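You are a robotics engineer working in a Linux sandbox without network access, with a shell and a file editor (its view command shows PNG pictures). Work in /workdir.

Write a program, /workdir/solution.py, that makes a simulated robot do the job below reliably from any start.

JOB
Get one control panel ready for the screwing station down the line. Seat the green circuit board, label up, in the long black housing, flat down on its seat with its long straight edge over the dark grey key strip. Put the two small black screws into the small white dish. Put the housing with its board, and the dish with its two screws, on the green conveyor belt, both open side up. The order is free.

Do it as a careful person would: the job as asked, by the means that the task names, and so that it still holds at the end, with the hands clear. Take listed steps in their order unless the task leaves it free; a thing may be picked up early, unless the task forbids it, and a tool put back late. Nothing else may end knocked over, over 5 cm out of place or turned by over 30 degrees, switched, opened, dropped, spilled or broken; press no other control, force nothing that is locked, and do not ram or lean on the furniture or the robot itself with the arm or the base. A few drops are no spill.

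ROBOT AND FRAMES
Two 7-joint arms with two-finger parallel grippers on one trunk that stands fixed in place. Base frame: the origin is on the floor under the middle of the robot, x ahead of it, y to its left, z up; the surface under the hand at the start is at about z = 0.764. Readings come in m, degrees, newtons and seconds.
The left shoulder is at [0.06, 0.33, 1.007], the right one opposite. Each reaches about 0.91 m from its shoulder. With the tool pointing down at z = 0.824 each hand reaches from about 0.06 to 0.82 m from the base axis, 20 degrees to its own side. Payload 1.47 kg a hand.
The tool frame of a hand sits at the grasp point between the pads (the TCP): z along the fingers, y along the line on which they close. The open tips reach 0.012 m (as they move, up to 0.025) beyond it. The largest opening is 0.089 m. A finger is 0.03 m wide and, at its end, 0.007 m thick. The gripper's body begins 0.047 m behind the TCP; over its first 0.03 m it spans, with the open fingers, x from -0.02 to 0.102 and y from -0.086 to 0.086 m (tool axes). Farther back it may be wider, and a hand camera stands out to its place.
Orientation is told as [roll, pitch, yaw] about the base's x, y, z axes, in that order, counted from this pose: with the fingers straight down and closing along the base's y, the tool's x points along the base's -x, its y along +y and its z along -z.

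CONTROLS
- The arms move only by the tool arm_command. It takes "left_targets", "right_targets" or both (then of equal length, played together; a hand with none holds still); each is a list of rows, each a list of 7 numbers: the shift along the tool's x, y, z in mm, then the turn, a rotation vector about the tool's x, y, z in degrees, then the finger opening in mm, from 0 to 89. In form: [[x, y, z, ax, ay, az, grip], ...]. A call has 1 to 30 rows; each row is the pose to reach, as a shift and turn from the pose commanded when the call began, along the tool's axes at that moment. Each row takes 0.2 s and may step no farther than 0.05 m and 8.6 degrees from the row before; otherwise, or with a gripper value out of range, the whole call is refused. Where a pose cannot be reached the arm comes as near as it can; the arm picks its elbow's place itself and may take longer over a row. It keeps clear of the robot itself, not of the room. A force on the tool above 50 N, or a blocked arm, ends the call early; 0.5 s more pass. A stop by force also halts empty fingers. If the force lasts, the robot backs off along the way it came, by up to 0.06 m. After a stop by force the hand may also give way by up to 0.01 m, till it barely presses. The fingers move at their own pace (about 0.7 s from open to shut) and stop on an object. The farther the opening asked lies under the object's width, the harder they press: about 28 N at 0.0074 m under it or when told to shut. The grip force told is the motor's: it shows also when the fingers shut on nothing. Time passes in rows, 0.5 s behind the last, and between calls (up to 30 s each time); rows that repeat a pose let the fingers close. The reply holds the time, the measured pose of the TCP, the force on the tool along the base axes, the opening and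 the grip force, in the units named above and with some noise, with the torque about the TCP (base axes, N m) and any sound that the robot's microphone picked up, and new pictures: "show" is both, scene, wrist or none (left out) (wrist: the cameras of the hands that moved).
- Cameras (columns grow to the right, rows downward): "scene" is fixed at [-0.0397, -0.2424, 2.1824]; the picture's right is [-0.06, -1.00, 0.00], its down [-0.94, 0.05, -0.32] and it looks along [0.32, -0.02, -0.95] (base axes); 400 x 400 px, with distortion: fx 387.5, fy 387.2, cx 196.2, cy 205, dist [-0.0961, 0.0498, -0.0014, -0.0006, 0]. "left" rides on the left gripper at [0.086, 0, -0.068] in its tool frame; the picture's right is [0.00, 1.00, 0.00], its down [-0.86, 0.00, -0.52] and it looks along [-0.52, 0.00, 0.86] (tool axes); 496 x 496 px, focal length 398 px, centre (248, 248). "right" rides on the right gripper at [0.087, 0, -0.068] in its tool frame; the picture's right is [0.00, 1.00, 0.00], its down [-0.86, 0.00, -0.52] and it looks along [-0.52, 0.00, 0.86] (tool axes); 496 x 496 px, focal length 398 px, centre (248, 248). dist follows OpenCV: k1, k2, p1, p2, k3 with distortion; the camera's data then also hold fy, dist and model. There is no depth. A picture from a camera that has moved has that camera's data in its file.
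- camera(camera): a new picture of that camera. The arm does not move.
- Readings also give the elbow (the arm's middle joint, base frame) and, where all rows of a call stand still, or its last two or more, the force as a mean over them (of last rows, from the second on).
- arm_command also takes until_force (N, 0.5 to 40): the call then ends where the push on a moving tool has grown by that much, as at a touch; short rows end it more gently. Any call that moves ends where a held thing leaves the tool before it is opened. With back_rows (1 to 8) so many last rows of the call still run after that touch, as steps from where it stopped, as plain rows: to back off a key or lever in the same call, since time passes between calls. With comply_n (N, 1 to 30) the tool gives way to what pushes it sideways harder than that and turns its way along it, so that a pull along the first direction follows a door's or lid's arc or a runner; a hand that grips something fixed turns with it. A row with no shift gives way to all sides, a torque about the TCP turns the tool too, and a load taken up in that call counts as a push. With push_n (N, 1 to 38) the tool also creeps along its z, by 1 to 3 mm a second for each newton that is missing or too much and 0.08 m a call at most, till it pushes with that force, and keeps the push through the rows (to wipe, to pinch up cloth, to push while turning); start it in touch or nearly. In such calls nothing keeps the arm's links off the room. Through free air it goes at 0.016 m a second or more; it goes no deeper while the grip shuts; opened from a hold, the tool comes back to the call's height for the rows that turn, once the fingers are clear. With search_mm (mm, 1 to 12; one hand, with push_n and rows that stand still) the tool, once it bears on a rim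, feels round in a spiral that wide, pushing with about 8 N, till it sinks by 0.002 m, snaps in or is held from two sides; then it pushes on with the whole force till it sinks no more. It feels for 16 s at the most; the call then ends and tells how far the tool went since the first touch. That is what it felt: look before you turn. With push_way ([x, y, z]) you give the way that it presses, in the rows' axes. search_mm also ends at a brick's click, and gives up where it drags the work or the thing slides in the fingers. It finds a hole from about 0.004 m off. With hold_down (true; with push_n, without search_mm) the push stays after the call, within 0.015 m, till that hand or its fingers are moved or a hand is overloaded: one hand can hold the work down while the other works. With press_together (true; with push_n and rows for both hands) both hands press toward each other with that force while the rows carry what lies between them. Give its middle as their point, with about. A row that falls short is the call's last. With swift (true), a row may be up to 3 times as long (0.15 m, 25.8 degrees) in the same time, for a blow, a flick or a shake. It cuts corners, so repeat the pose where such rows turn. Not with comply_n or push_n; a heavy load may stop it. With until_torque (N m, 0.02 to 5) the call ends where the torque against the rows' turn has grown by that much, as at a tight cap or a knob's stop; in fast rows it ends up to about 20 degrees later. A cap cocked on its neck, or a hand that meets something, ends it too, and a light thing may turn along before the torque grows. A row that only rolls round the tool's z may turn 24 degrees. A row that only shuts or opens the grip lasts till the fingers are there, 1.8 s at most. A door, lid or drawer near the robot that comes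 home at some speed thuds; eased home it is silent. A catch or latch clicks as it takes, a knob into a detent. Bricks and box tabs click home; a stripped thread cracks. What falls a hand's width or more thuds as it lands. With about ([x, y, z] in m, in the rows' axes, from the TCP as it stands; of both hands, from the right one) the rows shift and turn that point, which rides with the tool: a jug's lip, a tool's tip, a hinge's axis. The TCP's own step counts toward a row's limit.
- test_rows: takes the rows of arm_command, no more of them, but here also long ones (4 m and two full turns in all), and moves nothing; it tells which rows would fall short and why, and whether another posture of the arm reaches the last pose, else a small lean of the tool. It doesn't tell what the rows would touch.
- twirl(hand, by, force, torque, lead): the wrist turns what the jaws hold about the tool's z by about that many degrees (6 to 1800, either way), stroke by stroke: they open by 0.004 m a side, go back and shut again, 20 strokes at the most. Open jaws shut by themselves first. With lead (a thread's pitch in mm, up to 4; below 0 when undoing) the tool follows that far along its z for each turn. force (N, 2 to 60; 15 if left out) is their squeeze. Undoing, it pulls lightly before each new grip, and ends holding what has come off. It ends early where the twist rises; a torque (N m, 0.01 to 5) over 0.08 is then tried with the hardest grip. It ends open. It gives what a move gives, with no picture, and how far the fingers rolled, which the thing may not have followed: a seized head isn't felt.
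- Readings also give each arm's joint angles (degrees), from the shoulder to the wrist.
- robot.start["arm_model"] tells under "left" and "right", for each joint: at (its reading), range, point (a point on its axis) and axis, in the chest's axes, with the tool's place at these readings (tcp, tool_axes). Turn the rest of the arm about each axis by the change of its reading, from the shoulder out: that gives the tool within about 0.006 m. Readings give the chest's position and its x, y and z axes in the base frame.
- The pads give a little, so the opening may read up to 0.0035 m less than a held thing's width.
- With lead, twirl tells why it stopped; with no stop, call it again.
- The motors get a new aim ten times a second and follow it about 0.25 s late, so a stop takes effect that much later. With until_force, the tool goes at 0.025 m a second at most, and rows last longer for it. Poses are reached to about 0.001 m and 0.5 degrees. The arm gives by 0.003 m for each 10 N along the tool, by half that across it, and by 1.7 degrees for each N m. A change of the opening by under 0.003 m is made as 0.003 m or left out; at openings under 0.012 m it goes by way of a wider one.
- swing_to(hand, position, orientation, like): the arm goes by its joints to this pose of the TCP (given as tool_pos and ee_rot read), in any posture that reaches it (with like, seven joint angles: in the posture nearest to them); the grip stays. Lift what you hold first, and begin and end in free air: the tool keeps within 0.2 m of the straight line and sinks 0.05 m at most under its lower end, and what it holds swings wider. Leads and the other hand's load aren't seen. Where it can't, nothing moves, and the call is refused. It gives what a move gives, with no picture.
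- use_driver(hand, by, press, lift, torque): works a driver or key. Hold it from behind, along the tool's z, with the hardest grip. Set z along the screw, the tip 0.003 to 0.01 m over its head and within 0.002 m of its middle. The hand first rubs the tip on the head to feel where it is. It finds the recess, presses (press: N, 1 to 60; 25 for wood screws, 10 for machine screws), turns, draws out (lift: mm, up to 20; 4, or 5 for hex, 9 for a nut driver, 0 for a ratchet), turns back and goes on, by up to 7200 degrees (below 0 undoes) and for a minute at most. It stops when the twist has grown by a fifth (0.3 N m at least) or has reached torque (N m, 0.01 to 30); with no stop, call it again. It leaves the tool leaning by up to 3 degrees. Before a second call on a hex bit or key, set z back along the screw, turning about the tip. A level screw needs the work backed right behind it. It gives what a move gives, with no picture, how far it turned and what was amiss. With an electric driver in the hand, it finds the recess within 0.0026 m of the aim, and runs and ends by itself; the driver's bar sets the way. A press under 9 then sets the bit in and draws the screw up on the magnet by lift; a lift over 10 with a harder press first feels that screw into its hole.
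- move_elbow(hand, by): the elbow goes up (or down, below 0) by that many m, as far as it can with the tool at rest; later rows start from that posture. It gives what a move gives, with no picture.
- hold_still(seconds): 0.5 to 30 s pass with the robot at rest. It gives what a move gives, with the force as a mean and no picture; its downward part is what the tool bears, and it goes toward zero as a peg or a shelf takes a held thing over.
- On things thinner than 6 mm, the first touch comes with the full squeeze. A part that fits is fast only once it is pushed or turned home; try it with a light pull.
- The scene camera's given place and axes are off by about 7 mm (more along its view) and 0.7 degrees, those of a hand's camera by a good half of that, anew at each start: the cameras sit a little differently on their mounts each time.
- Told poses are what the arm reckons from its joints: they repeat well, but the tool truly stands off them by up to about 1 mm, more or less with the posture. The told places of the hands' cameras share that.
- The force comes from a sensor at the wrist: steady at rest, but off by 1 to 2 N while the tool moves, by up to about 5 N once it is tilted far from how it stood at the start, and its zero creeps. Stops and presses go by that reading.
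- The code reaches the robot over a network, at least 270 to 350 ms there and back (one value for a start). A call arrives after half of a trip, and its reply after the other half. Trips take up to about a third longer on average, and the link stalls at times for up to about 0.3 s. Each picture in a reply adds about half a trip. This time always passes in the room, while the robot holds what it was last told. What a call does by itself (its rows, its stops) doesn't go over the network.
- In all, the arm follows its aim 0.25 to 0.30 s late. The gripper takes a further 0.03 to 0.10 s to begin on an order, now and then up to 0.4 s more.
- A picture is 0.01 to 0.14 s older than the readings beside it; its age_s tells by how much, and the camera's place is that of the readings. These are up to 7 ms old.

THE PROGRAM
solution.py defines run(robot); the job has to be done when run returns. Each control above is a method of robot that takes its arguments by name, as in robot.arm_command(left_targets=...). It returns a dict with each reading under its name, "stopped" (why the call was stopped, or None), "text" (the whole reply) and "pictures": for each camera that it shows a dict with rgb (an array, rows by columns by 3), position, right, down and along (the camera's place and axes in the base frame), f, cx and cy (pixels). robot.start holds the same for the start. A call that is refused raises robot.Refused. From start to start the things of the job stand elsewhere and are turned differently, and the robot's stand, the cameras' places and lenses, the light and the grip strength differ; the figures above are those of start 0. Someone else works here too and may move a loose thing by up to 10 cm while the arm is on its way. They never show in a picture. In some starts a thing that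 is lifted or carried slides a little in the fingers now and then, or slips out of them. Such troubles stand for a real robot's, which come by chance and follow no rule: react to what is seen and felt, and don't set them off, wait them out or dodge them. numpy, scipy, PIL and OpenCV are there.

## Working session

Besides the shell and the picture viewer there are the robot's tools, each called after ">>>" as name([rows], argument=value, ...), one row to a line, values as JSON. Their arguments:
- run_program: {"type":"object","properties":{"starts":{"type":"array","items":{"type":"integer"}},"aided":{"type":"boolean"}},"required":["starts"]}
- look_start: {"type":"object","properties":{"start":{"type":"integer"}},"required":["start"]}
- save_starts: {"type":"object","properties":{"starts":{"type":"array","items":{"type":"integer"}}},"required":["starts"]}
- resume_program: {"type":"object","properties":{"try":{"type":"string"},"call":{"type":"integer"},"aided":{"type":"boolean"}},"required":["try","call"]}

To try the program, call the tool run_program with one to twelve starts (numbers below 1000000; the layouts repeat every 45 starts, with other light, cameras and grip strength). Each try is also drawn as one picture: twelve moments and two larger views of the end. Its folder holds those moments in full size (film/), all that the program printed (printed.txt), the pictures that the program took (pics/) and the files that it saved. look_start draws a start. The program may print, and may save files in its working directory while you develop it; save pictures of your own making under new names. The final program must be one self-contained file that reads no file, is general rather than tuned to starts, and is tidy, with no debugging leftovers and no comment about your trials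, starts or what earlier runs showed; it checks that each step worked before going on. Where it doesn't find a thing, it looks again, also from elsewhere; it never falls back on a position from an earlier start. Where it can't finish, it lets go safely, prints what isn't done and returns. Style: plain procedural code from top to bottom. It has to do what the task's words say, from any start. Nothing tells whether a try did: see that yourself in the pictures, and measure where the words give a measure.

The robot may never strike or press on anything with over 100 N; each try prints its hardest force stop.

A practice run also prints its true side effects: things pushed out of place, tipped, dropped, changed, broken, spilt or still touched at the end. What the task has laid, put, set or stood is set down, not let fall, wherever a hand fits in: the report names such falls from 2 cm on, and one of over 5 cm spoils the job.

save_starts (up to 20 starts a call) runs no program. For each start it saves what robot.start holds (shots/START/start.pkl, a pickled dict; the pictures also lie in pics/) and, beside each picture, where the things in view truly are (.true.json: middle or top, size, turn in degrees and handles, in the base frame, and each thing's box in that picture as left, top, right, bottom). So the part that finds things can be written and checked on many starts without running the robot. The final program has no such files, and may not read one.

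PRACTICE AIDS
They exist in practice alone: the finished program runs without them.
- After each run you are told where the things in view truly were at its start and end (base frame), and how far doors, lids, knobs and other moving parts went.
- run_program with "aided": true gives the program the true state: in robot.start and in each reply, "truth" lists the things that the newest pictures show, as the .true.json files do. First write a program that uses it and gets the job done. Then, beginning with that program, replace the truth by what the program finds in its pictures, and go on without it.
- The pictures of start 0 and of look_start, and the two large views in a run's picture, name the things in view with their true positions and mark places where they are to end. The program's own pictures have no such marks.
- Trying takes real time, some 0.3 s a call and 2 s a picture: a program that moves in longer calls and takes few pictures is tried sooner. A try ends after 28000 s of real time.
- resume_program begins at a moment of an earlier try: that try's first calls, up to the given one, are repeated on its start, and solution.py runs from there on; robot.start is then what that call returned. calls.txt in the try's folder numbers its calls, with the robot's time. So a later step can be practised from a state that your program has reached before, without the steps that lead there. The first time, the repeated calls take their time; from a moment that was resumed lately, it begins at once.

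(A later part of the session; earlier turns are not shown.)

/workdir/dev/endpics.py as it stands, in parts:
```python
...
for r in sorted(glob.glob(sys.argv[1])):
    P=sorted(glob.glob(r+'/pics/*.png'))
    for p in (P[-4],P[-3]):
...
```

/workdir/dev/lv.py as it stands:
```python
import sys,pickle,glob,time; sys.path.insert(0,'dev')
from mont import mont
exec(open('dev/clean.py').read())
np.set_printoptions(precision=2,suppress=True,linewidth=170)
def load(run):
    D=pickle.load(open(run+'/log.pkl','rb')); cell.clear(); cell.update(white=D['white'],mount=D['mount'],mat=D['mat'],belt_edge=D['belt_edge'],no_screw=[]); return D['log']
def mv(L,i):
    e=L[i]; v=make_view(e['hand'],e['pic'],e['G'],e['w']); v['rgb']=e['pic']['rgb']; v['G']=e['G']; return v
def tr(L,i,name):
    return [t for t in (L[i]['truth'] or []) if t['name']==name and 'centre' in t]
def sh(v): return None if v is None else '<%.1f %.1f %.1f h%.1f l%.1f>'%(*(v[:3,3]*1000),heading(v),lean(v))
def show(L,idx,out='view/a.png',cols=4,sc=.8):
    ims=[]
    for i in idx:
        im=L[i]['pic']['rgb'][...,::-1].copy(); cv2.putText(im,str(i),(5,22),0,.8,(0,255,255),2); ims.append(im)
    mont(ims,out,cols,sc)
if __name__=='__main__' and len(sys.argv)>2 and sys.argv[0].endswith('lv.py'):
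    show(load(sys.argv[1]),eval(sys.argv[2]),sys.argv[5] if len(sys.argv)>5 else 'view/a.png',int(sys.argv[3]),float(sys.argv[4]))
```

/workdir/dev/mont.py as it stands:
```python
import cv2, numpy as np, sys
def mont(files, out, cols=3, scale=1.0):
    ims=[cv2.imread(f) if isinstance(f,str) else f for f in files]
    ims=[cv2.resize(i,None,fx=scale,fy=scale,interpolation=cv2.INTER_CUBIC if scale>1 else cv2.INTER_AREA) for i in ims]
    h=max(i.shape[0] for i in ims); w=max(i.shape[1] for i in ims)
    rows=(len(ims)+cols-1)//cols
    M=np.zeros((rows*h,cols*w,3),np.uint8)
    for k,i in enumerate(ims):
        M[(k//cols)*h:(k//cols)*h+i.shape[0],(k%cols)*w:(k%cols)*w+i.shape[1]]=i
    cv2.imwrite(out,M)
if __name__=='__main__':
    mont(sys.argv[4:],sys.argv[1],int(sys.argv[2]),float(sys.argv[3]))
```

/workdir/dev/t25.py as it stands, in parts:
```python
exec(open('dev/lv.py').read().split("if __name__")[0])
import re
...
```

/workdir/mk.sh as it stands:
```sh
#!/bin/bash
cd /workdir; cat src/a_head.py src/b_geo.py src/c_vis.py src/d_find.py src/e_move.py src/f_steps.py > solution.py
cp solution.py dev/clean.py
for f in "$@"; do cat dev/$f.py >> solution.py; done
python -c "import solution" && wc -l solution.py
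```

>>> run_program(starts=[45,48,54,58,66,68,69,79,84,89], aided=true)

```text
start 45: the program ran to its end; ended at 284 s after 137 calls; force stops 0; side effects: none; picture: runs/026_start45/film.png
truly, at the start (base frame, m): circuit board middle [0.426, 0.106, 0.765], turned -37.0 degrees; board seat top [0.421, -0.248, 0.772], turned -90.0 degrees; small black screw middle [0.394, -0.05, 0.762], turned -176.0 degrees; screw dish top [0.537, -0.048, 0.762], turned 100.0 degrees; small black screw middle [0.534, -0.23, 0.762], turned 147.0 degrees; panel housing middle [0.419, -0.249, 0.775], turned -90.0 degrees; conveyor belt middle [0.285, -0.786, 0.728], turned -90.0 degrees; screw dish middle [0.537, -0.048, 0.769], turned 100.0 degrees; screwdriver bit middle [0.466, -0.478, 0.771], turned to -0.0 degrees (shut 0.0, open 360.0); silicone key strip middle [0.44, -0.249, 0.767], turned -90.0 degrees; screwdriver trigger middle [0.558, -0.48, 0.795], turned to -0.0 degrees (shut 0.0, open 9.0); torque ring middle [0.499, -0.478, 0.771], turned to -0.0 degrees (shut -90.0, open 90.0); broad dust brush middle [0.661, -0.04, 0.768], turned 92.0 degrees; electric screwdriver middle [0.593, -0.478, 0.771], turned -90.0 degrees; silicone key strip middle [0.537, 0.267, 0.768], turned -2.0 degrees; direction switch middle [0.665, -0.484, 0.791], slid to 0.005 (shut -0.005, open 0.005)
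truly, at the end (base frame, m): circuit board middle [0.288, -0.719, 0.781], turned -90.0 degrees; board seat top [0.288, -0.72, 0.776], turned -90.0 degrees; small black screw middle [0.416, -0.636, 0.77], turned -180.0 degrees; small black screw middle [0.416, -0.663, 0.77], turned 157.0 degrees; panel housing middle [0.286, -0.721, 0.779], turned -90.0 degrees; conveyor belt middle [0.285, -0.786, 0.728], turned -90.0 degrees; screw dish middle [0.417, -0.65, 0.773], turned 90.0 degrees; screwdriver bit middle [0.466, -0.478, 0.771], turned to -0.0 degrees (shut 0.0, open 360.0); torque ring middle [0.499, -0.478, 0.771], turned to -0.0 degrees (shut -90.0, open 90.0); lot card middle [0.416, 0.3, 0.761], turned -90.0 degrees; screwdriver trigger middle [0.558, -0.48, 0.795], turned to -0.0 degrees (shut 0.0, open 9.0); silicone key strip middle [0.307, -0.721, 0.771], turned -90.0 degrees; silicone key strip middle [0.543, 0.333, 0.768], turned -3.0 degrees; silicone key strip middle [0.539, 0.311, 0.768], turned -3.0 degrees; electric screwdriver middle [0.593, -0.478, 0.771], turned -90.0 degrees; key strip tray middle [0.54, 0.3, 0.771], turned -92.0 degrees
truly, parts that move: screwdriver bit turns from 0 (shut) to 360 (open) degrees: -0 at the start, -0 to -0 on the way, -0 at the end; screwdriver trigger turns from 0 (shut) to 9 (open) degrees: -0 at the start, -0 to -0 on the way, -0 at the end; torque ring turns from -90 (shut) to 90 (open) degrees: -0 at the start, -0 to -0 on the way, -0 at the end; direction switch slides from -5 (shut) to 5 (open) mm: 5 at the start, 5 to 5 on the way, 5 at the end; tester power switch turns from -12 (shut) to 12 (open) degrees: -12 at the start, -12 to -12 on the way, -12 at the end; test button slides from 0 (shut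) to 4 (open) mm: -0 at the start, -0 to -0 on the way, -0 at the end; tester lid turns from 0 (shut) to 100 (open) degrees: -0 at the start, -0 to -0 on the way, -0 at the end; screwdriver speed dial turns from -45 (shut) to 45 (open) degrees: 45 at the start, 45 to 45 on the way, 45 at the end
The panel and its screws are on the belt.
t 284.1 pics 32

start 48: the program ran to its end; ended at 289 s after 136 calls; force stops 0; side effects: none; picture: runs/026_start48/film.png
truly, at the start (base frame, m): circuit board middle [0.467, 0.034, 0.765], turned 31.0 degrees; board seat top [0.421, -0.248, 0.772], turned -90.0 degrees; screw dish top [0.526, -0.361, 0.762], turned -44.0 degrees; small black screw middle [0.515, -0.286, 0.762], turned -126.0 degrees; panel housing middle [0.419, -0.249, 0.775], turned -90.0 degrees; conveyor belt middle [0.285, -0.786, 0.728], turned -90.0 degrees; screw dish middle [0.526, -0.361, 0.769], turned -44.0 degrees; screwdriver bit middle [0.466, -0.478, 0.771], turned to -0.0 degrees (shut 0.0, open 360.0); torque ring middle [0.499, -0.478, 0.771], turned to -0.0 degrees (shut -90.0, open 90.0); screwdriver trigger middle [0.558, -0.48, 0.795], turned to -0.0 degrees (shut 0.0, open 9.0); broad dust brush middle [0.661, -0.04, 0.768], turned 92.0 degrees; electric screwdriver middle [0.593, -0.478, 0.771], turned -90.0 degrees; silicone key strip middle [0.44, -0.249, 0.767], turned -90.0 degrees; direction switch middle [0.665, -0.484, 0.791], slid to 0.005 (shut -0.005, open 0.005); silicone key strip middle [0.537, 0.267, 0.768], turned -2.0 degrees; silicone key strip middle [0.543, 0.289, 0.768], turned -1.0 degrees
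truly, at the end (base frame, m): circuit board middle [0.279, -0.711, 0.781], turned -90.0 degrees; board seat top [0.279, -0.712, 0.776], turned -90.0 degrees; screw dish top [0.407, -0.643, 0.766], turned -90.0 degrees; small black screw middle [0.405, -0.633, 0.77], turned -157.0 degrees; panel housing middle [0.277, -0.713, 0.779], turned -90.0 degrees; conveyor belt middle [0.285, -0.786, 0.728], turned -90.0 degrees; screw dish middle [0.407, -0.643, 0.773], turned -90.0 degrees; screwdriver bit middle [0.466, -0.478, 0.771], turned to -0.0 degrees (shut 0.0, open 360.0); torque ring middle [0.499, -0.478, 0.771], turned to -0.0 degrees (shut -90.0, open 90.0); lot card middle [0.416, 0.3, 0.761], turned -90.0 degrees; silicone key strip middle [0.298, -0.713, 0.771], turned -90.0 degrees; screwdriver trigger middle [0.558, -0.48, 0.795], turned to -0.0 degrees (shut 0.0, open 9.0); silicone key strip middle [0.543, 0.333, 0.768], turned -3.0 degrees; silicone key strip middle [0.539, 0.311, 0.768], turned -3.0 degrees; electric screwdriver middle [0.593, -0.478, 0.771], turned -90.0 degrees; key strip tray middle [0.54, 0.3, 0.771], turned -92.0 degrees
truly, parts that move: screwdriver bit turns from 0 (shut) to 360 (open) degrees: -0 at the start, -0 to -0 on the way, -0 at the end; torque ring turns from -90 (shut) to 90 (open) degrees: -0 at the start, -0 to -0 on the way, -0 at the end; screwdriver trigger turns from 0 (shut) to 9 (open) degrees: -0 at the start, -0 to -0 on the way, -0 at the end; direction switch slides from -5 (shut) to 5 (open) mm: 5 at the start, 5 to 5 on the way, 5 at the end; tester power switch turns from -12 (shut) to 12 (open) degrees: -12 at the start, -12 to -12 on the way, -12 at the end; test button slides from 0 (shut) to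 4 (open) mm: -0 at the start, -0 to -0 on the way, -0 at the end; screwdriver speed dial turns from -45 (shut) to 45 (open) degrees: 45 at the start, 45 to 45 on the way, 45 at the end; supply power switch turns from -12 (shut) to 12 (open) degrees: 12 at the start, 12 to 12 on the way, 12 at the end
The panel and its screws are on the belt.
t 288.5 pics 32

start 54: the program ran to its end; ended at 326 s after 161 calls; force stops 0; side effects: none; picture: runs/026_start54/film.png
truly, at the start (base frame, m): circuit board middle [0.601, 0.164, 0.765], turned -25.0 degrees; board seat top [0.471, -0.248, 0.772], turned -90.0 degrees; small black screw middle [0.514, -0.099, 0.762], turned 172.0 degrees; screw dish top [0.636, -0.329, 0.762], turned -11.0 degrees; panel housing middle [0.469, -0.249, 0.775], turned -90.0 degrees; conveyor belt middle [0.335, -0.786, 0.728], turned -90.0 degrees; screw dish middle [0.636, -0.329, 0.769], turned -11.0 degrees; screwdriver bit middle [0.516, -0.478, 0.771], turned to -0.0 degrees (shut 0.0, open 360.0); torque ring middle [0.549, -0.478, 0.771], turned to -0.0 degrees (shut -90.0, open 90.0); screwdriver trigger middle [0.608, -0.48, 0.795], turned to -0.0 degrees (shut 0.0, open 9.0); electric screwdriver middle [0.643, -0.478, 0.771], turned -90.0 degrees; silicone key strip middle [0.49, -0.249, 0.767], turned -90.0 degrees; direction switch middle [0.715, -0.485, 0.791], slid to 0.005 (shut -0.005, open 0.005); broad dust brush middle [0.711, -0.04, 0.768], turned 92.0 degrees
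truly, at the end (base frame, m): circuit board middle [0.337, -0.716, 0.781], turned -90.0 degrees; board seat top [0.337, -0.717, 0.776], turned -90.0 degrees; screw dish top [0.465, -0.647, 0.766], turned -90.0 degrees; panel housing middle [0.335, -0.718, 0.779], turned -90.0 degrees; conveyor belt middle [0.335, -0.786, 0.728], turned -90.0 degrees; screw dish middle [0.465, -0.647, 0.773], turned -90.0 degrees; screwdriver bit middle [0.516, -0.478, 0.771], turned to -0.0 degrees (shut 0.0, open 360.0); lot card middle [0.466, 0.3, 0.761], turned -90.0 degrees; torque ring middle [0.549, -0.478, 0.771], turned to -0.0 degrees (shut -90.0, open 90.0); screwdriver trigger middle [0.608, -0.48, 0.795], turned to -0.0 degrees (shut 0.0, open 9.0); silicone key strip middle [0.593, 0.333, 0.768], turned -3.0 degrees; silicone key strip middle [0.589, 0.311, 0.768], turned -3.0 degrees; key strip tray middle [0.59, 0.3, 0.771], turned -92.0 degrees; silicone key strip middle [0.593, 0.289, 0.768], turned -1.0 degrees; electric screwdriver middle [0.643, -0.478, 0.771], turned -90.0 degrees; silicone key strip middle [0.587, 0.267, 0.768], turned -2.0 degrees
truly, parts that move: screwdriver bit turns from 0 (shut) to 360 (open) degrees: -0 at the start, -0 to -0 on the way, -0 at the end; torque ring turns from -90 (shut) to 90 (open) degrees: -0 at the start, -0 to -0 on the way, -0 at the end; screwdriver trigger turns from 0 (shut) to 9 (open) degrees: -0 at the start, -0 to -0 on the way, -0 at the end; direction switch slides from -5 (shut) to 5 (open) mm: 5 at the start, 5 to 5 on the way, 5 at the end; tester power switch turns from -12 (shut) to 12 (open) degrees: -12 at the start, -12 to -12 on the way, -12 at the end; test button slides from 0 (shut) to 4 (open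) mm: -0 at the start, -0 to -0 on the way, -0 at the end; tester lid turns from 0 (shut) to 100 (open) degrees: -0 at the start, -0 to -0 on the way, -0 at the end; screwdriver speed dial turns from -45 (shut) to 45 (open) degrees: 45 at the start, 45 to 45 on the way, 45 at the end
The panel and its screws are on the belt.
t 326.2 pics 37

start 58: the program ran to its end; ended at 287 s after 139 calls; force stops 0; side effects: none; picture: runs/026_start58/film.png
truly, at the start (base frame, m): circuit board middle [0.473, 0.066, 0.765], turned -115.0 degrees; board seat top [0.371, -0.248, 0.772], turned -90.0 degrees; small black screw middle [0.504, -0.395, 0.762], turned -8.0 degrees; screw dish top [0.471, -0.214, 0.762], turned 41.0 degrees; panel housing middle [0.369, -0.249, 0.775], turned -90.0 degrees; conveyor belt middle [0.235, -0.786, 0.728], turned -90.0 degrees; screw dish middle [0.471, -0.214, 0.769], turned 41.0 degrees; screwdriver trigger middle [0.508, -0.48, 0.795], turned to -0.0 degrees (shut 0.0, open 9.0); screwdriver bit middle [0.416, -0.478, 0.771], turned to -0.0 degrees (shut 0.0, open 360.0); torque ring middle [0.449, -0.478, 0.771], turned to -0.0 degrees (shut -90.0, open 90.0); broad dust brush middle [0.611, -0.04, 0.768], turned 92.0 degrees; electric screwdriver middle [0.543, -0.478, 0.771], turned -90.0 degrees; direction switch middle [0.615, -0.484, 0.791], slid to 0.005 (shut -0.005, open 0.005); silicone key strip middle [0.39, -0.249, 0.767], turned -90.0 degrees; silicone key strip middle [0.487, 0.267, 0.768], turned -2.0 degrees; tester power switch middle [0.751, 0.107, 0.808], turned to -12.0 degrees (shut -12.0, open 12.0)
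truly, at the end (base frame, m): circuit board middle [0.234, -0.71, 0.781], turned -90.0 degrees; board seat top [0.234, -0.71, 0.776], turned -90.0 degrees; small black screw middle [0.365, -0.629, 0.77], turned 176.0 degrees; screw dish top [0.362, -0.641, 0.766], turned 90.0 degrees; small black screw middle [0.364, -0.645, 0.77], turned 65.0 degrees; panel housing middle [0.232, -0.711, 0.779], turned -90.0 degrees; conveyor belt middle [0.235, -0.786, 0.728], turned -90.0 degrees; screw dish middle [0.362, -0.641, 0.773], turned 90.0 degrees; screwdriver bit middle [0.416, -0.478, 0.771], turned to -0.0 degrees (shut 0.0, open 360.0); torque ring middle [0.449, -0.478, 0.771], turned to -0.0 degrees (shut -90.0, open 90.0); screwdriver trigger middle [0.508, -0.48, 0.795], turned to -0.0 degrees (shut 0.0, open 9.0); lot card middle [0.366, 0.3, 0.761], turned -90.0 degrees; silicone key strip middle [0.493, 0.333, 0.768], turned -3.0 degrees; silicone key strip middle [0.489, 0.311, 0.768], turned -3.0 degrees; electric screwdriver middle [0.543, -0.478, 0.771], turned -90.0 degrees; key strip tray middle [0.49, 0.3, 0.771], turned -92.0 degrees
truly, parts that move: screwdriver trigger turns from 0 (shut) to 9 (open) degrees: -0 at the start, -0 to -0 on the way, -0 at the end; screwdriver bit turns from 0 (shut) to 360 (open) degrees: -0 at the start, -0 to -0 on the way, -0 at the end; torque ring turns from -90 (shut) to 90 (open) degrees: -0 at the start, -0 to -0 on the way, -0 at the end; direction switch slides from -5 (shut) to 5 (open) mm: 5 at the start, 5 to 5 on the way, 5 at the end; tester power switch turns from -12 (shut) to 12 (open) degrees: -12 at the start, -12 to -12 on the way, -12 at the end; test button slides from 0 (shut) to 4 (open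) mm: -0 at the start, -0 to -0 on the way, -0 at the end; tester lid turns from 0 (shut) to 100 (open) degrees: -0 at the start, -0 to -0 on the way, -0 at the end; screwdriver speed dial turns from -45 (shut) to 45 (open) degrees: 45 at the start, 45 to 45 on the way, 45 at the end
The panel and its screws are on the belt.
t 286.9 pics 32

start 66: the program ran to its end; ended at 335 s after 163 calls; force stops 0; side effects: none; picture: runs/026_start66/film.png
truly, at the start (base frame, m): circuit board middle [0.564, 0.127, 0.765], turned -165.0 degrees; board seat top [0.421, -0.298, 0.772], turned -90.0 degrees; screw dish top [0.628, -0.317, 0.762], turned 111.0 degrees; panel housing middle [0.419, -0.299, 0.775], turned -90.0 degrees; conveyor belt middle [0.285, -0.836, 0.728], turned -90.0 degrees; screw dish middle [0.628, -0.317, 0.769], turned 111.0 degrees; screwdriver bit middle [0.466, -0.528, 0.771], turned to -0.0 degrees (shut 0.0, open 360.0); torque ring middle [0.499, -0.528, 0.771], turned to -0.0 degrees (shut -90.0, open 90.0); screwdriver trigger middle [0.558, -0.53, 0.795], turned to -0.0 degrees (shut 0.0, open 9.0); broad dust brush middle [0.661, -0.09, 0.768], turned 92.0 degrees; silicone key strip middle [0.44, -0.299, 0.767], turned -90.0 degrees; electric screwdriver middle [0.593, -0.528, 0.771], turned -90.0 degrees; direction switch middle [0.665, -0.534, 0.791], slid to 0.005 (shut -0.005, open 0.005); silicone key strip middle [0.537, 0.217, 0.768], turned -2.0 degrees; silicone key strip middle [0.543, 0.239, 0.768], turned -1.0 degrees; lot card middle [0.416, 0.25, 0.761], turned -90.0 degrees
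truly, at the end (base frame, m): circuit board middle [0.288, -0.766, 0.781], turned -89.0 degrees; board seat top [0.288, -0.766, 0.776], turned -89.0 degrees; screw dish top [0.417, -0.695, 0.766], turned 90.0 degrees; panel housing middle [0.286, -0.767, 0.779], turned -89.0 degrees; conveyor belt middle [0.285, -0.836, 0.728], turned -90.0 degrees; screw dish middle [0.417, -0.695, 0.773], turned 90.0 degrees; screwdriver bit middle [0.466, -0.528, 0.771], turned to -0.0 degrees (shut 0.0, open 360.0); torque ring middle [0.499, -0.528, 0.771], turned to -0.0 degrees (shut -90.0, open 90.0); screwdriver trigger middle [0.558, -0.53, 0.795], turned to -0.0 degrees (shut 0.0, open 9.0); lot card middle [0.416, 0.25, 0.761], turned -90.0 degrees; silicone key strip middle [0.308, -0.766, 0.771], turned -89.0 degrees; electric screwdriver middle [0.593, -0.528, 0.771], turned -90.0 degrees; silicone key strip middle [0.543, 0.283, 0.768], turned -3.0 degrees; silicone key strip middle [0.539, 0.261, 0.768], turned -3.0 degrees; key strip tray middle [0.54, 0.25, 0.771], turned -92.0 degrees; silicone key strip middle [0.543, 0.239, 0.768], turned -1.0 degrees
truly, parts that move: screwdriver bit turns from 0 (shut) to 360 (open) degrees: -0 at the start, -0 to -0 on the way, -0 at the end; torque ring turns from -90 (shut) to 90 (open) degrees: -0 at the start, -0 to -0 on the way, -0 at the end; screwdriver trigger turns from 0 (shut) to 9 (open) degrees: -0 at the start, -0 to -0 on the way, -0 at the end; direction switch slides from -5 (shut) to 5 (open) mm: 5 at the start, 5 to 5 on the way, 5 at the end; test button slides from 0 (shut) to 4 (open) mm: -0 at the start, -0 to -0 on the way, -0 at the end; tester power switch turns from -12 (shut) to 12 (open) degrees: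 -12 at the start, -12 to -12 on the way, -12 at the end; tester lid turns from 0 (shut) to 100 (open) degrees: -0 at the start, -0 to -0 on the way, -0 at the end; screwdriver speed dial turns from -45 (shut) to 45 (open) degrees: 45 at the start, 45 to 45 on the way, 45 at the end
Setback: the fingers did not get hold of the board
The panel and its screws are on the belt.
t 334.7 pics 40

start 68: the program ran to its end; ended at 327 s after 163 calls; force stops 0; side effects: none; picture: runs/026_start68/film.png
truly, at the start (base frame, m): circuit board middle [0.62, 0.158, 0.765], turned -41.0 degrees; board seat top [0.421, -0.248, 0.772], turned -90.0 degrees; small black screw middle [0.404, -0.387, 0.762], turned -122.0 degrees; screw dish top [0.602, -0.314, 0.762], turned 101.0 degrees; panel housing middle [0.419, -0.249, 0.775], turned -90.0 degrees; conveyor belt middle [0.285, -0.786, 0.728], turned -90.0 degrees; screw dish middle [0.602, -0.314, 0.769], turned 101.0 degrees; silicone key strip middle [0.44, -0.249, 0.767], turned -90.0 degrees; screwdriver bit middle [0.466, -0.478, 0.771], turned to -0.0 degrees (shut 0.0, open 360.0); broad dust brush middle [0.661, -0.04, 0.768], turned 92.0 degrees; torque ring middle [0.499, -0.478, 0.771], turned to -0.0 degrees (shut -90.0, open 90.0); screwdriver trigger middle [0.558, -0.48, 0.795], turned to -0.0 degrees (shut 0.0, open 9.0); electric screwdriver middle [0.593, -0.478, 0.771], turned -90.0 degrees; direction switch middle [0.665, -0.485, 0.791], slid to 0.005 (shut -0.005, open 0.005); screwdriver cord middle [0.774, -0.194, 0.757]; silicone key strip middle [0.537, 0.267, 0.768], turned -2.0 degrees
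truly, at the end (base frame, m): circuit board middle [0.281, -0.711, 0.781], turned -90.0 degrees; board seat top [0.282, -0.711, 0.776], turned -90.0 degrees; small black screw middle [0.409, -0.621, 0.77], turned -180.0 degrees; screw dish top [0.41, -0.641, 0.766], turned 90.0 degrees; small black screw middle [0.409, -0.652, 0.77], turned 155.0 degrees; panel housing middle [0.28, -0.712, 0.779], turned -90.0 degrees; conveyor belt middle [0.285, -0.786, 0.728], turned -90.0 degrees; screw dish middle [0.41, -0.641, 0.773], turned 90.0 degrees; screwdriver bit middle [0.466, -0.478, 0.771], turned to -0.0 degrees (shut 0.0, open 360.0); torque ring middle [0.499, -0.478, 0.771], turned to -0.0 degrees (shut -90.0, open 90.0); lot card middle [0.416, 0.3, 0.761], turned -90.0 degrees; silicone key strip middle [0.301, -0.712, 0.771], turned -90.0 degrees; screwdriver trigger middle [0.558, -0.48, 0.795], turned to -0.0 degrees (shut 0.0, open 9.0); silicone key strip middle [0.543, 0.333, 0.768], turned -3.0 degrees; silicone key strip middle [0.539, 0.311, 0.768], turned -3.0 degrees; electric screwdriver middle [0.593, -0.478, 0.771], turned -90.0 degrees
truly, parts that move: screwdriver bit turns from 0 (shut) to 360 (open) degrees: -0 at the start, -0 to -0 on the way, -0 at the end; torque ring turns from -90 (shut) to 90 (open) degrees: -0 at the start, -0 to -0 on the way, -0 at the end; screwdriver trigger turns from 0 (shut) to 9 (open) degrees: -0 at the start, -0 to -0 on the way, -0 at the end; direction switch slides from -5 (shut) to 5 (open) mm: 5 at the start, 5 to 5 on the way, 5 at the end; tester power switch turns from -12 (shut) to 12 (open) degrees: -12 at the start, -12 to -12 on the way, -12 at the end; test button slides from 0 (shut) to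 4 (open) mm: -0 at the start, -0 to -0 on the way, -0 at the end; tester lid turns from 0 (shut) to 100 (open) degrees: -0 at the start, -0 to -0 on the way, -0 at the end; screwdriver speed dial turns from -45 (shut) to 45 (open) degrees: 45 at the start, 45 to 45 on the way, 45 at the end
The panel and its screws are on the belt.
t 326.8 pics 37

start 69: the program ran to its end; ended at 418 s after 198 calls; force stops 0; side effects: none; picture: runs/026_start69/film.png
truly, at the start (base frame, m): circuit board middle [0.528, 0.088, 0.765], turned 7.0 degrees; board seat top [0.471, -0.248, 0.772], turned -90.0 degrees; screw dish top [0.595, -0.404, 0.762], turned -175.0 degrees; panel housing middle [0.469, -0.249, 0.775], turned -90.0 degrees; conveyor belt middle [0.335, -0.786, 0.728], turned -90.0 degrees; screw dish middle [0.595, -0.404, 0.769], turned -175.0 degrees; screwdriver bit middle [0.516, -0.478, 0.771], turned to -0.0 degrees (shut 0.0, open 360.0); silicone key strip middle [0.49, -0.249, 0.767], turned -90.0 degrees; torque ring middle [0.549, -0.478, 0.771], turned to -0.0 degrees (shut -90.0, open 90.0); broad dust brush middle [0.711, -0.04, 0.768], turned 92.0 degrees; screwdriver trigger middle [0.608, -0.48, 0.795], turned to -0.0 degrees (shut 0.0, open 9.0); silicone key strip middle [0.587, 0.267, 0.768], turned -2.0 degrees; electric screwdriver middle [0.643, -0.478, 0.771], turned -90.0 degrees; lot card middle [0.466, 0.3, 0.761], turned -90.0 degrees; silicone key strip middle [0.593, 0.289, 0.768], turned -1.0 degrees
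truly, at the end (base frame, m): circuit board middle [0.34, -0.717, 0.781], turned -90.0 degrees; board seat top [0.34, -0.718, 0.776], turned -89.0 degrees; screw dish top [0.468, -0.647, 0.766], turned 90.0 degrees; small black screw middle [0.468, -0.663, 0.77], turned 21.0 degrees; panel housing middle [0.338, -0.719, 0.779], turned -89.0 degrees; conveyor belt middle [0.335, -0.786, 0.728], turned -90.0 degrees; screw dish middle [0.468, -0.647, 0.773], turned 90.0 degrees; screwdriver bit middle [0.516, -0.478, 0.771], turned to -0.0 degrees (shut 0.0, open 360.0); lot card middle [0.466, 0.3, 0.761], turned -90.0 degrees; torque ring middle [0.549, -0.478, 0.771], turned to -0.0 degrees (shut -90.0, open 90.0); screwdriver trigger middle [0.608, -0.48, 0.795], turned to -0.0 degrees (shut 0.0, open 9.0); silicone key strip middle [0.593, 0.333, 0.768], turned -3.0 degrees; silicone key strip middle [0.589, 0.311, 0.768], turned -3.0 degrees; key strip tray middle [0.59, 0.3, 0.771], turned -92.0 degrees; electric screwdriver middle [0.643, -0.478, 0.771], turned -90.0 degrees; silicone key strip middle [0.593, 0.289, 0.768], turned -1.0 degrees
truly, parts that move: screwdriver bit turns from 0 (shut) to 360 (open) degrees: -0 at the start, -0 to -0 on the way, -0 at the end; torque ring turns from -90 (shut) to 90 (open) degrees: -0 at the start, -0 to -0 on the way, -0 at the end; screwdriver trigger turns from 0 (shut) to 9 (open) degrees: -0 at the start, -0 to -0 on the way, -0 at the end; direction switch slides from -5 (shut) to 5 (open) mm: 5 at the start, 5 to 5 on the way, 5 at the end; tester power switch turns from -12 (shut) to 12 (open) degrees: -12 at the start, -12 to -12 on the way, -12 at the end; test button slides from 0 (shut) to 4 (open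) mm: -0 at the start, -0 to -0 on the way, -0 at the end; tester lid turns from 0 (shut) to 100 (open) degrees: -0 at the start, -0 to -0 on the way, -0 at the end; screwdriver speed dial turns from -45 (shut) to 45 (open) degrees: 45 at the start, 45 to 45 on the way, 45 at the end
Setback: the fingers did not get hold of the screw
The panel and its screws are on the belt.
t 417.5 pics 46

start 79: the program ran to its end; ended at 319 s after 154 calls; force stops 0; side effects: none; picture: runs/026_start79/film.png
truly, at the start (base frame, m): circuit board middle [0.462, 0.064, 0.765], turned -178.0 degrees; board seat top [0.421, -0.248, 0.772], turned -90.0 degrees; screw dish top [0.56, -0.297, 0.762], turned 15.0 degrees; panel housing middle [0.419, -0.249, 0.775], turned -90.0 degrees; conveyor belt middle [0.285, -0.786, 0.728], turned -90.0 degrees; screw dish middle [0.56, -0.297, 0.769], turned 15.0 degrees; screwdriver trigger middle [0.558, -0.48, 0.795], turned to -0.0 degrees (shut 0.0, open 9.0); screwdriver bit middle [0.466, -0.478, 0.771], turned to -0.0 degrees (shut 0.0, open 360.0); torque ring middle [0.499, -0.478, 0.771], turned to -0.0 degrees (shut -90.0, open 90.0); electric screwdriver middle [0.593, -0.478, 0.771], turned -90.0 degrees; direction switch middle [0.665, -0.485, 0.791], slid to 0.005 (shut -0.005, open 0.005); silicone key strip middle [0.44, -0.249, 0.767], turned -90.0 degrees; broad dust brush middle [0.661, -0.04, 0.768], turned 92.0 degrees; silicone key strip middle [0.537, 0.267, 0.768], turned -2.0 degrees; lot card middle [0.416, 0.3, 0.761], turned -90.0 degrees
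truly, at the end (base frame, m): circuit board middle [0.282, -0.715, 0.781], turned -90.0 degrees; board seat top [0.282, -0.715, 0.776], turned -90.0 degrees; screw dish top [0.409, -0.642, 0.766], turned -90.0 degrees; small black screw middle [0.412, -0.628, 0.77], turned 179.0 degrees; panel housing middle [0.28, -0.716, 0.779], turned -90.0 degrees; conveyor belt middle [0.285, -0.786, 0.728], turned -90.0 degrees; screw dish middle [0.409, -0.642, 0.773], turned -90.0 degrees; screwdriver bit middle [0.466, -0.478, 0.771], turned to -0.0 degrees (shut 0.0, open 360.0); torque ring middle [0.499, -0.478, 0.771], turned to -0.0 degrees (shut -90.0, open 90.0); lot card middle [0.416, 0.3, 0.761], turned -90.0 degrees; silicone key strip middle [0.301, -0.716, 0.771], turned -90.0 degrees; screwdriver trigger middle [0.558, -0.48, 0.795], turned to -0.0 degrees (shut 0.0, open 9.0); silicone key strip middle [0.543, 0.333, 0.768], turned -3.0 degrees; silicone key strip middle [0.539, 0.311, 0.768], turned -3.0 degrees; electric screwdriver middle [0.593, -0.478, 0.771], turned -90.0 degrees; key strip tray middle [0.54, 0.3, 0.771], turned -92.0 degrees
truly, parts that move: screwdriver trigger turns from 0 (shut) to 9 (open) degrees: -0 at the start, -0 to -0 on the way, -0 at the end; screwdriver bit turns from 0 (shut) to 360 (open) degrees: -0 at the start, -0 to -0 on the way, -0 at the end; torque ring turns from -90 (shut) to 90 (open) degrees: -0 at the start, -0 to -0 on the way, -0 at the end; direction switch slides from -5 (shut) to 5 (open) mm: 5 at the start, 5 to 5 on the way, 5 at the end; tester power switch turns from -12 (shut) to 12 (open) degrees: -12 at the start, -12 to -12 on the way, -12 at the end; test button slides from 0 (shut) to 4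 (open) mm: -0 at the start, -0 to -0 on the way, -0 at the end; tester lid turns from 0 (shut) to 100 (open) degrees: -0 at the start, -0 to -0 on the way, -0 at the end; screwdriver speed dial turns from -45 (shut) to 45 (open) degrees: 45 at the start, 45 to 45 on the way, 45 at the end
Setback: a screw is not in sight
The panel and its screws are on the belt.
t 318.7 pics 40

start 84: the program ran to its end; ended at 347 s after 168 calls; force stops 0; side effects: none; picture: runs/026_start84/film.png
truly, at the start (base frame, m): circuit board middle [0.432, 0.09, 0.765], turned 56.0 degrees; board seat top [0.371, -0.298, 0.772], turned -90.0 degrees; screw dish top [0.597, -0.398, 0.762], turned 33.0 degrees; panel housing middle [0.369, -0.299, 0.775], turned -90.0 degrees; conveyor belt middle [0.235, -0.836, 0.728], turned -90.0 degrees; screw dish middle [0.597, -0.398, 0.769], turned 33.0 degrees; screwdriver trigger middle [0.508, -0.53, 0.795], turned to -0.0 degrees (shut 0.0, open 9.0); screwdriver bit middle [0.416, -0.528, 0.771], turned to -0.0 degrees (shut 0.0, open 360.0); torque ring middle [0.449, -0.528, 0.771], turned to -0.0 degrees (shut -90.0, open 90.0); electric screwdriver middle [0.543, -0.528, 0.771], turned -90.0 degrees; direction switch middle [0.615, -0.535, 0.791], slid to 0.005 (shut -0.005, open 0.005); silicone key strip middle [0.39, -0.299, 0.767], turned -90.0 degrees; broad dust brush middle [0.611, -0.09, 0.768], turned 92.0 degrees; silicone key strip middle [0.487, 0.217, 0.768], turned -2.0 degrees; silicone key strip middle [0.493, 0.239, 0.768], turned -1.0 degrees; lot card middle [0.366, 0.25, 0.761], turned -90.0 degrees
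truly, at the end (base frame, m): circuit board middle [0.227, -0.767, 0.781], turned -90.0 degrees; small black screw middle [0.357, -0.706, 0.77], turned -163.0 degrees; screw dish top [0.357, -0.696, 0.766], turned 90.0 degrees; small black screw middle [0.356, -0.684, 0.77], turned 25.0 degrees; panel housing middle [0.226, -0.769, 0.779], turned -90.0 degrees; conveyor belt middle [0.235, -0.836, 0.728], turned -90.0 degrees; screw dish middle [0.357, -0.696, 0.773], turned 90.0 degrees; screwdriver bit middle [0.416, -0.528, 0.771], turned to -0.0 degrees (shut 0.0, open 360.0); torque ring middle [0.449, -0.528, 0.771], turned to -0.0 degrees (shut -90.0, open 90.0); screwdriver trigger middle [0.508, -0.53, 0.795], turned to -0.0 degrees (shut 0.0, open 9.0); electric screwdriver middle [0.543, -0.528, 0.771], turned -90.0 degrees; lot card middle [0.366, 0.25, 0.761], turned -90.0 degrees; silicone key strip middle [0.493, 0.283, 0.768], turned -3.0 degrees; silicone key strip middle [0.489, 0.261, 0.768], turned -3.0 degrees; key strip tray middle [0.49, 0.25, 0.771], turned -92.0 degrees; silicone key strip middle [0.493, 0.239, 0.768], turned -1.0 degrees
truly, parts that move: screwdriver trigger turns from 0 (shut) to 9 (open) degrees: -0 at the start, -0 to -0 on the way, -0 at the end; screwdriver bit turns from 0 (shut) to 360 (open) degrees: -0 at the start, -0 to -0 on the way, -0 at the end; torque ring turns from -90 (shut) to 90 (open) degrees: -0 at the start, -0 to -0 on the way, -0 at the end; direction switch slides from -5 (shut) to 5 (open) mm: 5 at the start, 5 to 5 on the way, 5 at the end; test button slides from 0 (shut) to 4 (open) mm: -0 at the start, -0 to -0 on the way, -0 at the end; tester power switch turns from -12 (shut) to 12 (open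) degrees: -12 at the start, -12 to -12 on the way, -12 at the end; tester lid turns from 0 (shut) to 100 (open) degrees: -0 at the start, -0 to -0 on the way, -0 at the end; screwdriver speed dial turns from -45 (shut) to 45 (open) degrees: 45 at the start, 45 to 45 on the way, 45 at the end
Setback: the right hand was stopped in row 6 (right hand): the held thing left the tool; the commanded pose is now the measured one
The panel and its screws are on the belt.
t 347.0 pics 41

start 89: the program ran to its end; ended at 463 s after 219 calls; force stops 0; side effects: none; picture: runs/026_start89/film.png
truly, at the start (base frame, m): circuit board middle [0.636, 0.183, 0.765], turned -3.0 degrees; board seat top [0.521, -0.248, 0.772], turned -90.0 degrees; screw dish top [0.616, -0.281, 0.762], turned 172.0 degrees; panel housing middle [0.519, -0.249, 0.775], turned -90.0 degrees; conveyor belt middle [0.385, -0.786, 0.728], turned -90.0 degrees; screw dish middle [0.616, -0.281, 0.769], turned 172.0 degrees; screwdriver bit middle [0.566, -0.478, 0.771], turned to -0.0 degrees (shut 0.0, open 360.0); torque ring middle [0.599, -0.478, 0.771], turned to -0.0 degrees (shut -90.0, open 90.0); screwdriver trigger middle [0.658, -0.48, 0.795], turned to -0.0 degrees (shut 0.0, open 9.0); silicone key strip middle [0.54, -0.249, 0.767], turned -90.0 degrees; electric screwdriver middle [0.693, -0.478, 0.771], turned -90.0 degrees; direction switch middle [0.765, -0.485, 0.791], slid to 0.005 (shut -0.005, open 0.005)
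truly, at the end (base frame, m): circuit board middle [0.387, -0.716, 0.781], turned -90.0 degrees; board seat top [0.386, -0.715, 0.776], turned -90.0 degrees; screw dish top [0.514, -0.638, 0.766], turned 90.0 degrees; panel housing middle [0.385, -0.716, 0.779], turned -90.0 degrees; conveyor belt middle [0.385, -0.786, 0.728], turned -90.0 degrees; screw dish middle [0.514, -0.638, 0.773], turned 90.0 degrees; lot card middle [0.516, 0.3, 0.761], turned -90.0 degrees; torque ring middle [0.599, -0.478, 0.771], turned to -0.0 degrees (shut -90.0, open 90.0); screwdriver trigger middle [0.658, -0.48, 0.795], turned to -0.0 degrees (shut 0.0, open 9.0); silicone key strip middle [0.643, 0.333, 0.768], turned -3.0 degrees; silicone key strip middle [0.639, 0.311, 0.768], turned -3.0 degrees; key strip tray middle [0.64, 0.3, 0.771], turned -92.0 degrees; silicone key strip middle [0.643, 0.289, 0.768], turned -1.0 degrees; electric screwdriver middle [0.693, -0.478, 0.771], turned -90.0 degrees; silicone key strip middle [0.637, 0.267, 0.768], turned -2.0 degrees
truly, parts that move: screwdriver bit turns from 0 (shut) to 360 (open) degrees: -0 at the start, -0 to -0 on the way, -0 at the end; torque ring turns from -90 (shut) to 90 (open) degrees: -0 at the start, -0 to -0 on the way, -0 at the end; screwdriver trigger turns from 0 (shut) to 9 (open) degrees: -0 at the start, -0 to -0 on the way, -0 at the end; direction switch slides from -5 (shut) to 5 (open) mm: 5 at the start, 5 to 5 on the way, 5 at the end; counter reset button slides from 0 (shut) to 4 (open) mm: -0 at the start, -0 to -0 on the way, -0 at the end; test button slides from 0 (shut) to 4 (open) mm: -0 at the start, -0 to -0 on the way, -0 at the end; tester lid turns from 0 (shut) to 100 (open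) degrees: -0 at the start, -0 to -0 on the way, -0 at the end; screwdriver speed dial turns from -45 (shut) to 45 (open) degrees: 45 at the start, 45 to 45 on the way, 45 at the end
Setback: the left hand was stopped in row 2 (left hand): the held thing left the tool; the commanded pose is now the measured one
Setback: the right hand was stopped in row 2 (right hand): the held thing left the tool; the commanded pose is now the measured one
The panel and its screws are on the belt.
t 463.3 pics 53
```

```bash
cd /workdir; cat > dev/verify.py <<'E'
exec(open('dev/lv.py').read().split("if __name__")[0])
import os,json
ims=[]
for r in sorted(glob.glob(sys.argv[1])):
    P=sorted(glob.glob(r+'/pics/*.png'),key=lambda p:int(os.path.basename(p).split('_')[0]))
    im=np.hstack([cv2.imread(P[-4])[150:350,150:350].repeat(2,0).repeat(2,1),cv2.imread(P[-3])[30:430,110:410]])
    cv2.putText(im,r[5:],(5,30),0,1.1,(0,255,255),2); ims.append(im)
mont(ims,'view/a.png',int(sys.argv[2]),float(sys.argv[3]))
E
python dev/verify.py 'runs/026*' 4 0.45; for s in 66 69; do echo == $s; grep -B9 -m1 'did not get hold' runs/026_start$s/trace.txt | cut -c1-150; grep -A30 -m1 'survey 1' runs/026_start$s/trace.txt | grep -E 'loose|>> pick' | cut -c1-150; done; grep loose runs/026_start79/trace.txt
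```

```text
== 66
  47.7    grip right 22 21.6 0.0
  55.2    PIC 7 right <516.1 121.3 859.0 h-75.9 l0.1> w21.6 [ 48  40  -5  79   3  62 119]
  55.2    spot_board -> <563.1 127.3 760.0 h-76.0 l0.0>
  55.2    fit_part -> [<563.0 127.3 760.4 h-75.8 l0.2> 60]
  60.9    touch stopped in row 7 (right hand): the force on the tool changed [0.1 0.  0.8]
  60.9    lower right <512.8 119.8 788.6 h-75.8 l0.0> 0.003 -> 0
  62.0 >> take right board <563.0 127.3 760.0 h-75.8 l0.0> 0 4.5 10
  63.4    grip right 0 0.0 22.9
  65.1    grip right 22 22.1 0.0
  65.1 !! take Setback('the fingers did not get hold of the board')
 103.5    loose_screws -> [<665.6 -441.1 760.0 h116.8 l0.0> <574.8 -347.8 760.0 h143.9 l0.0>]
 103.5 >> pick_board right <508.0 84.0 760.0 h-72.0 l0.0>
== 69
 162.3 >> pick_screw left <677.6 63.7 760.0 h66.7 l0.0> <669.9 65.5 784.7 h-13.3 l0.0> <596.7 -405.0 759.7 h-84.6 l0.0>
 165.0    grip left 18 17.7 0.1
 171.2    PIC 21 left <669.2 65.8 835.0 h-13.0 l0.1> w17.7 [23 46  0 71  0 63 10]
 171.2    spot_screws -> []
 175.6    touch stopped in row 12 (left hand): the force on the tool changed [0.  0.1 1.1]
 175.6    lower left <669.9 65.5 784.7 h-13.3 l0.0> 0.005 -> 0.4
 176.7 >> take left screw <677.6 63.7 760.0 h66.7 l0.0> 0 1.8 12
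 178.4    grip left 0 0.0 22.2
 180.3    grip left 18 18.0 0.0
 180.3 !! take Setback('the fingers did not get hold of the screw')
 220.9    loose_screws -> [<624.0 -325.2 760.0 h93.4 l0.0> <668.6 56.6 760.0 h128.8 l0.0>]
  38.2    loose_screws -> [<574.1 -59.6 760.0 h101.6 l0.0>]
 215.7    loose_screws -> [<576.1 -454.8 760.0 h78.8 l0.0>]
```

View /workdir/view/a.png

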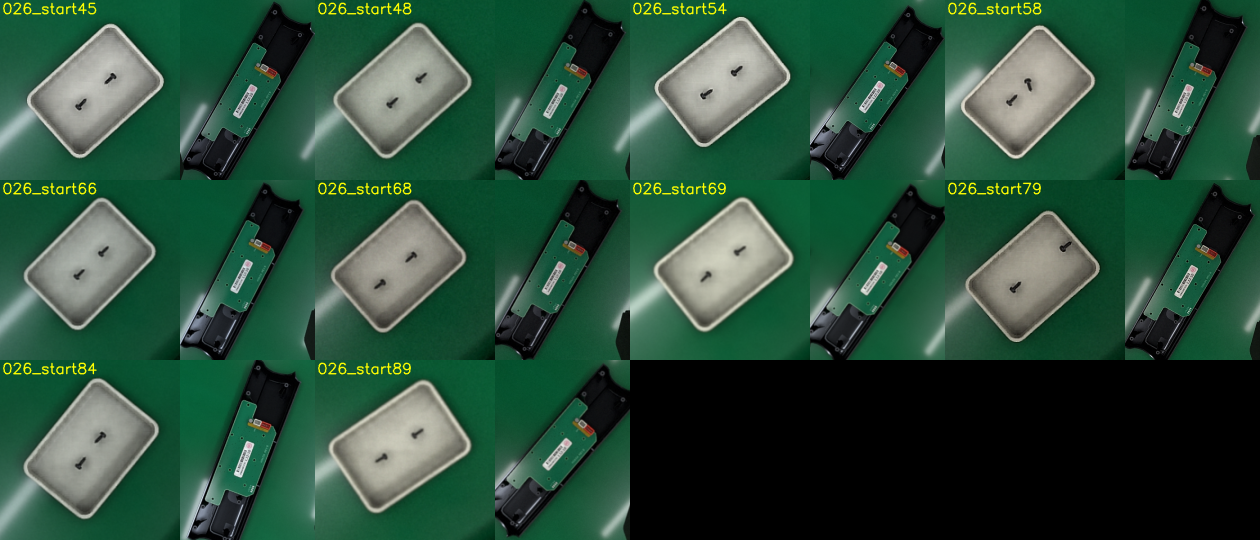

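```bash
cd /workdir && ./mk.sh && awk 'length>120{print FILENAME": "FNR": "length}' solution.py; python -m pyflakes solution.py 2>&1 | head; grep -n -i -E 'truth|open\(|pickle|debug|start [0-9]|trial' solution.py; python - <<'E'
import ast,re
s=open('/workdir/solution.py').read(); t=ast.parse(s)
for n in t.body:
    names=[n.name] if isinstance(n,(ast.FunctionDef,ast.ClassDef)) else [x.id for x in getattr(n,'targets',[]) if isinstance(x,ast.Name)]
    for k in names:
        if len(re.findall(r'\b'+k+r'\b',s))<2: print('unused',k)
E
grep -n '#' solution.py | cut -c1-140; md5sum solution.py
```

```text
1235 solution.py
python3.13: No module named pyflakes
unused run
30:# The housing has its key strip, and the board its long straight edge, on the side of +x.
42:# Edges of the board and of its label: start, end, number of points, heading away from the green.
62:# ---------------------------------------------------------------- poses and shapes
173:# ---------------------------------------------------------------- pictures
394:# In the housing, the wall hides the board's straight edge.
401:# ---------------------------------------------------------------- finding the things
535:        # A corner of a larger dark thing has no pale border all round.
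591:    # Bare metal looks like the mat, so narrow gaps between things count for little.
604:# ---------------------------------------------------------------- moving the hands
783:# ---------------------------------------------------------------- looking the work over
822:    # Each view shows the part off its true place by the camera's shift on its mount.
873:# ---------------------------------------------------------------- the panel
955:        # Held a little to the side, the board leaves the key strip in sight.
1014:        # The arm gives by 3 mm for each 10 N.
1059:# ---------------------------------------------------------------- the screws
1081:    # In this slanting view a screw may hide behind the dish or merge with something dark.
1121:    # From a step back the camera sees the whole dish beyond the fingers.
1184:# ---------------------------------------------------------------- the whole job
1202:        # A task that keeps failing is passed over once, as the next one may clear its way.
c826d3e06f358ce950f4d6c97bf68ec9  solution.py
```

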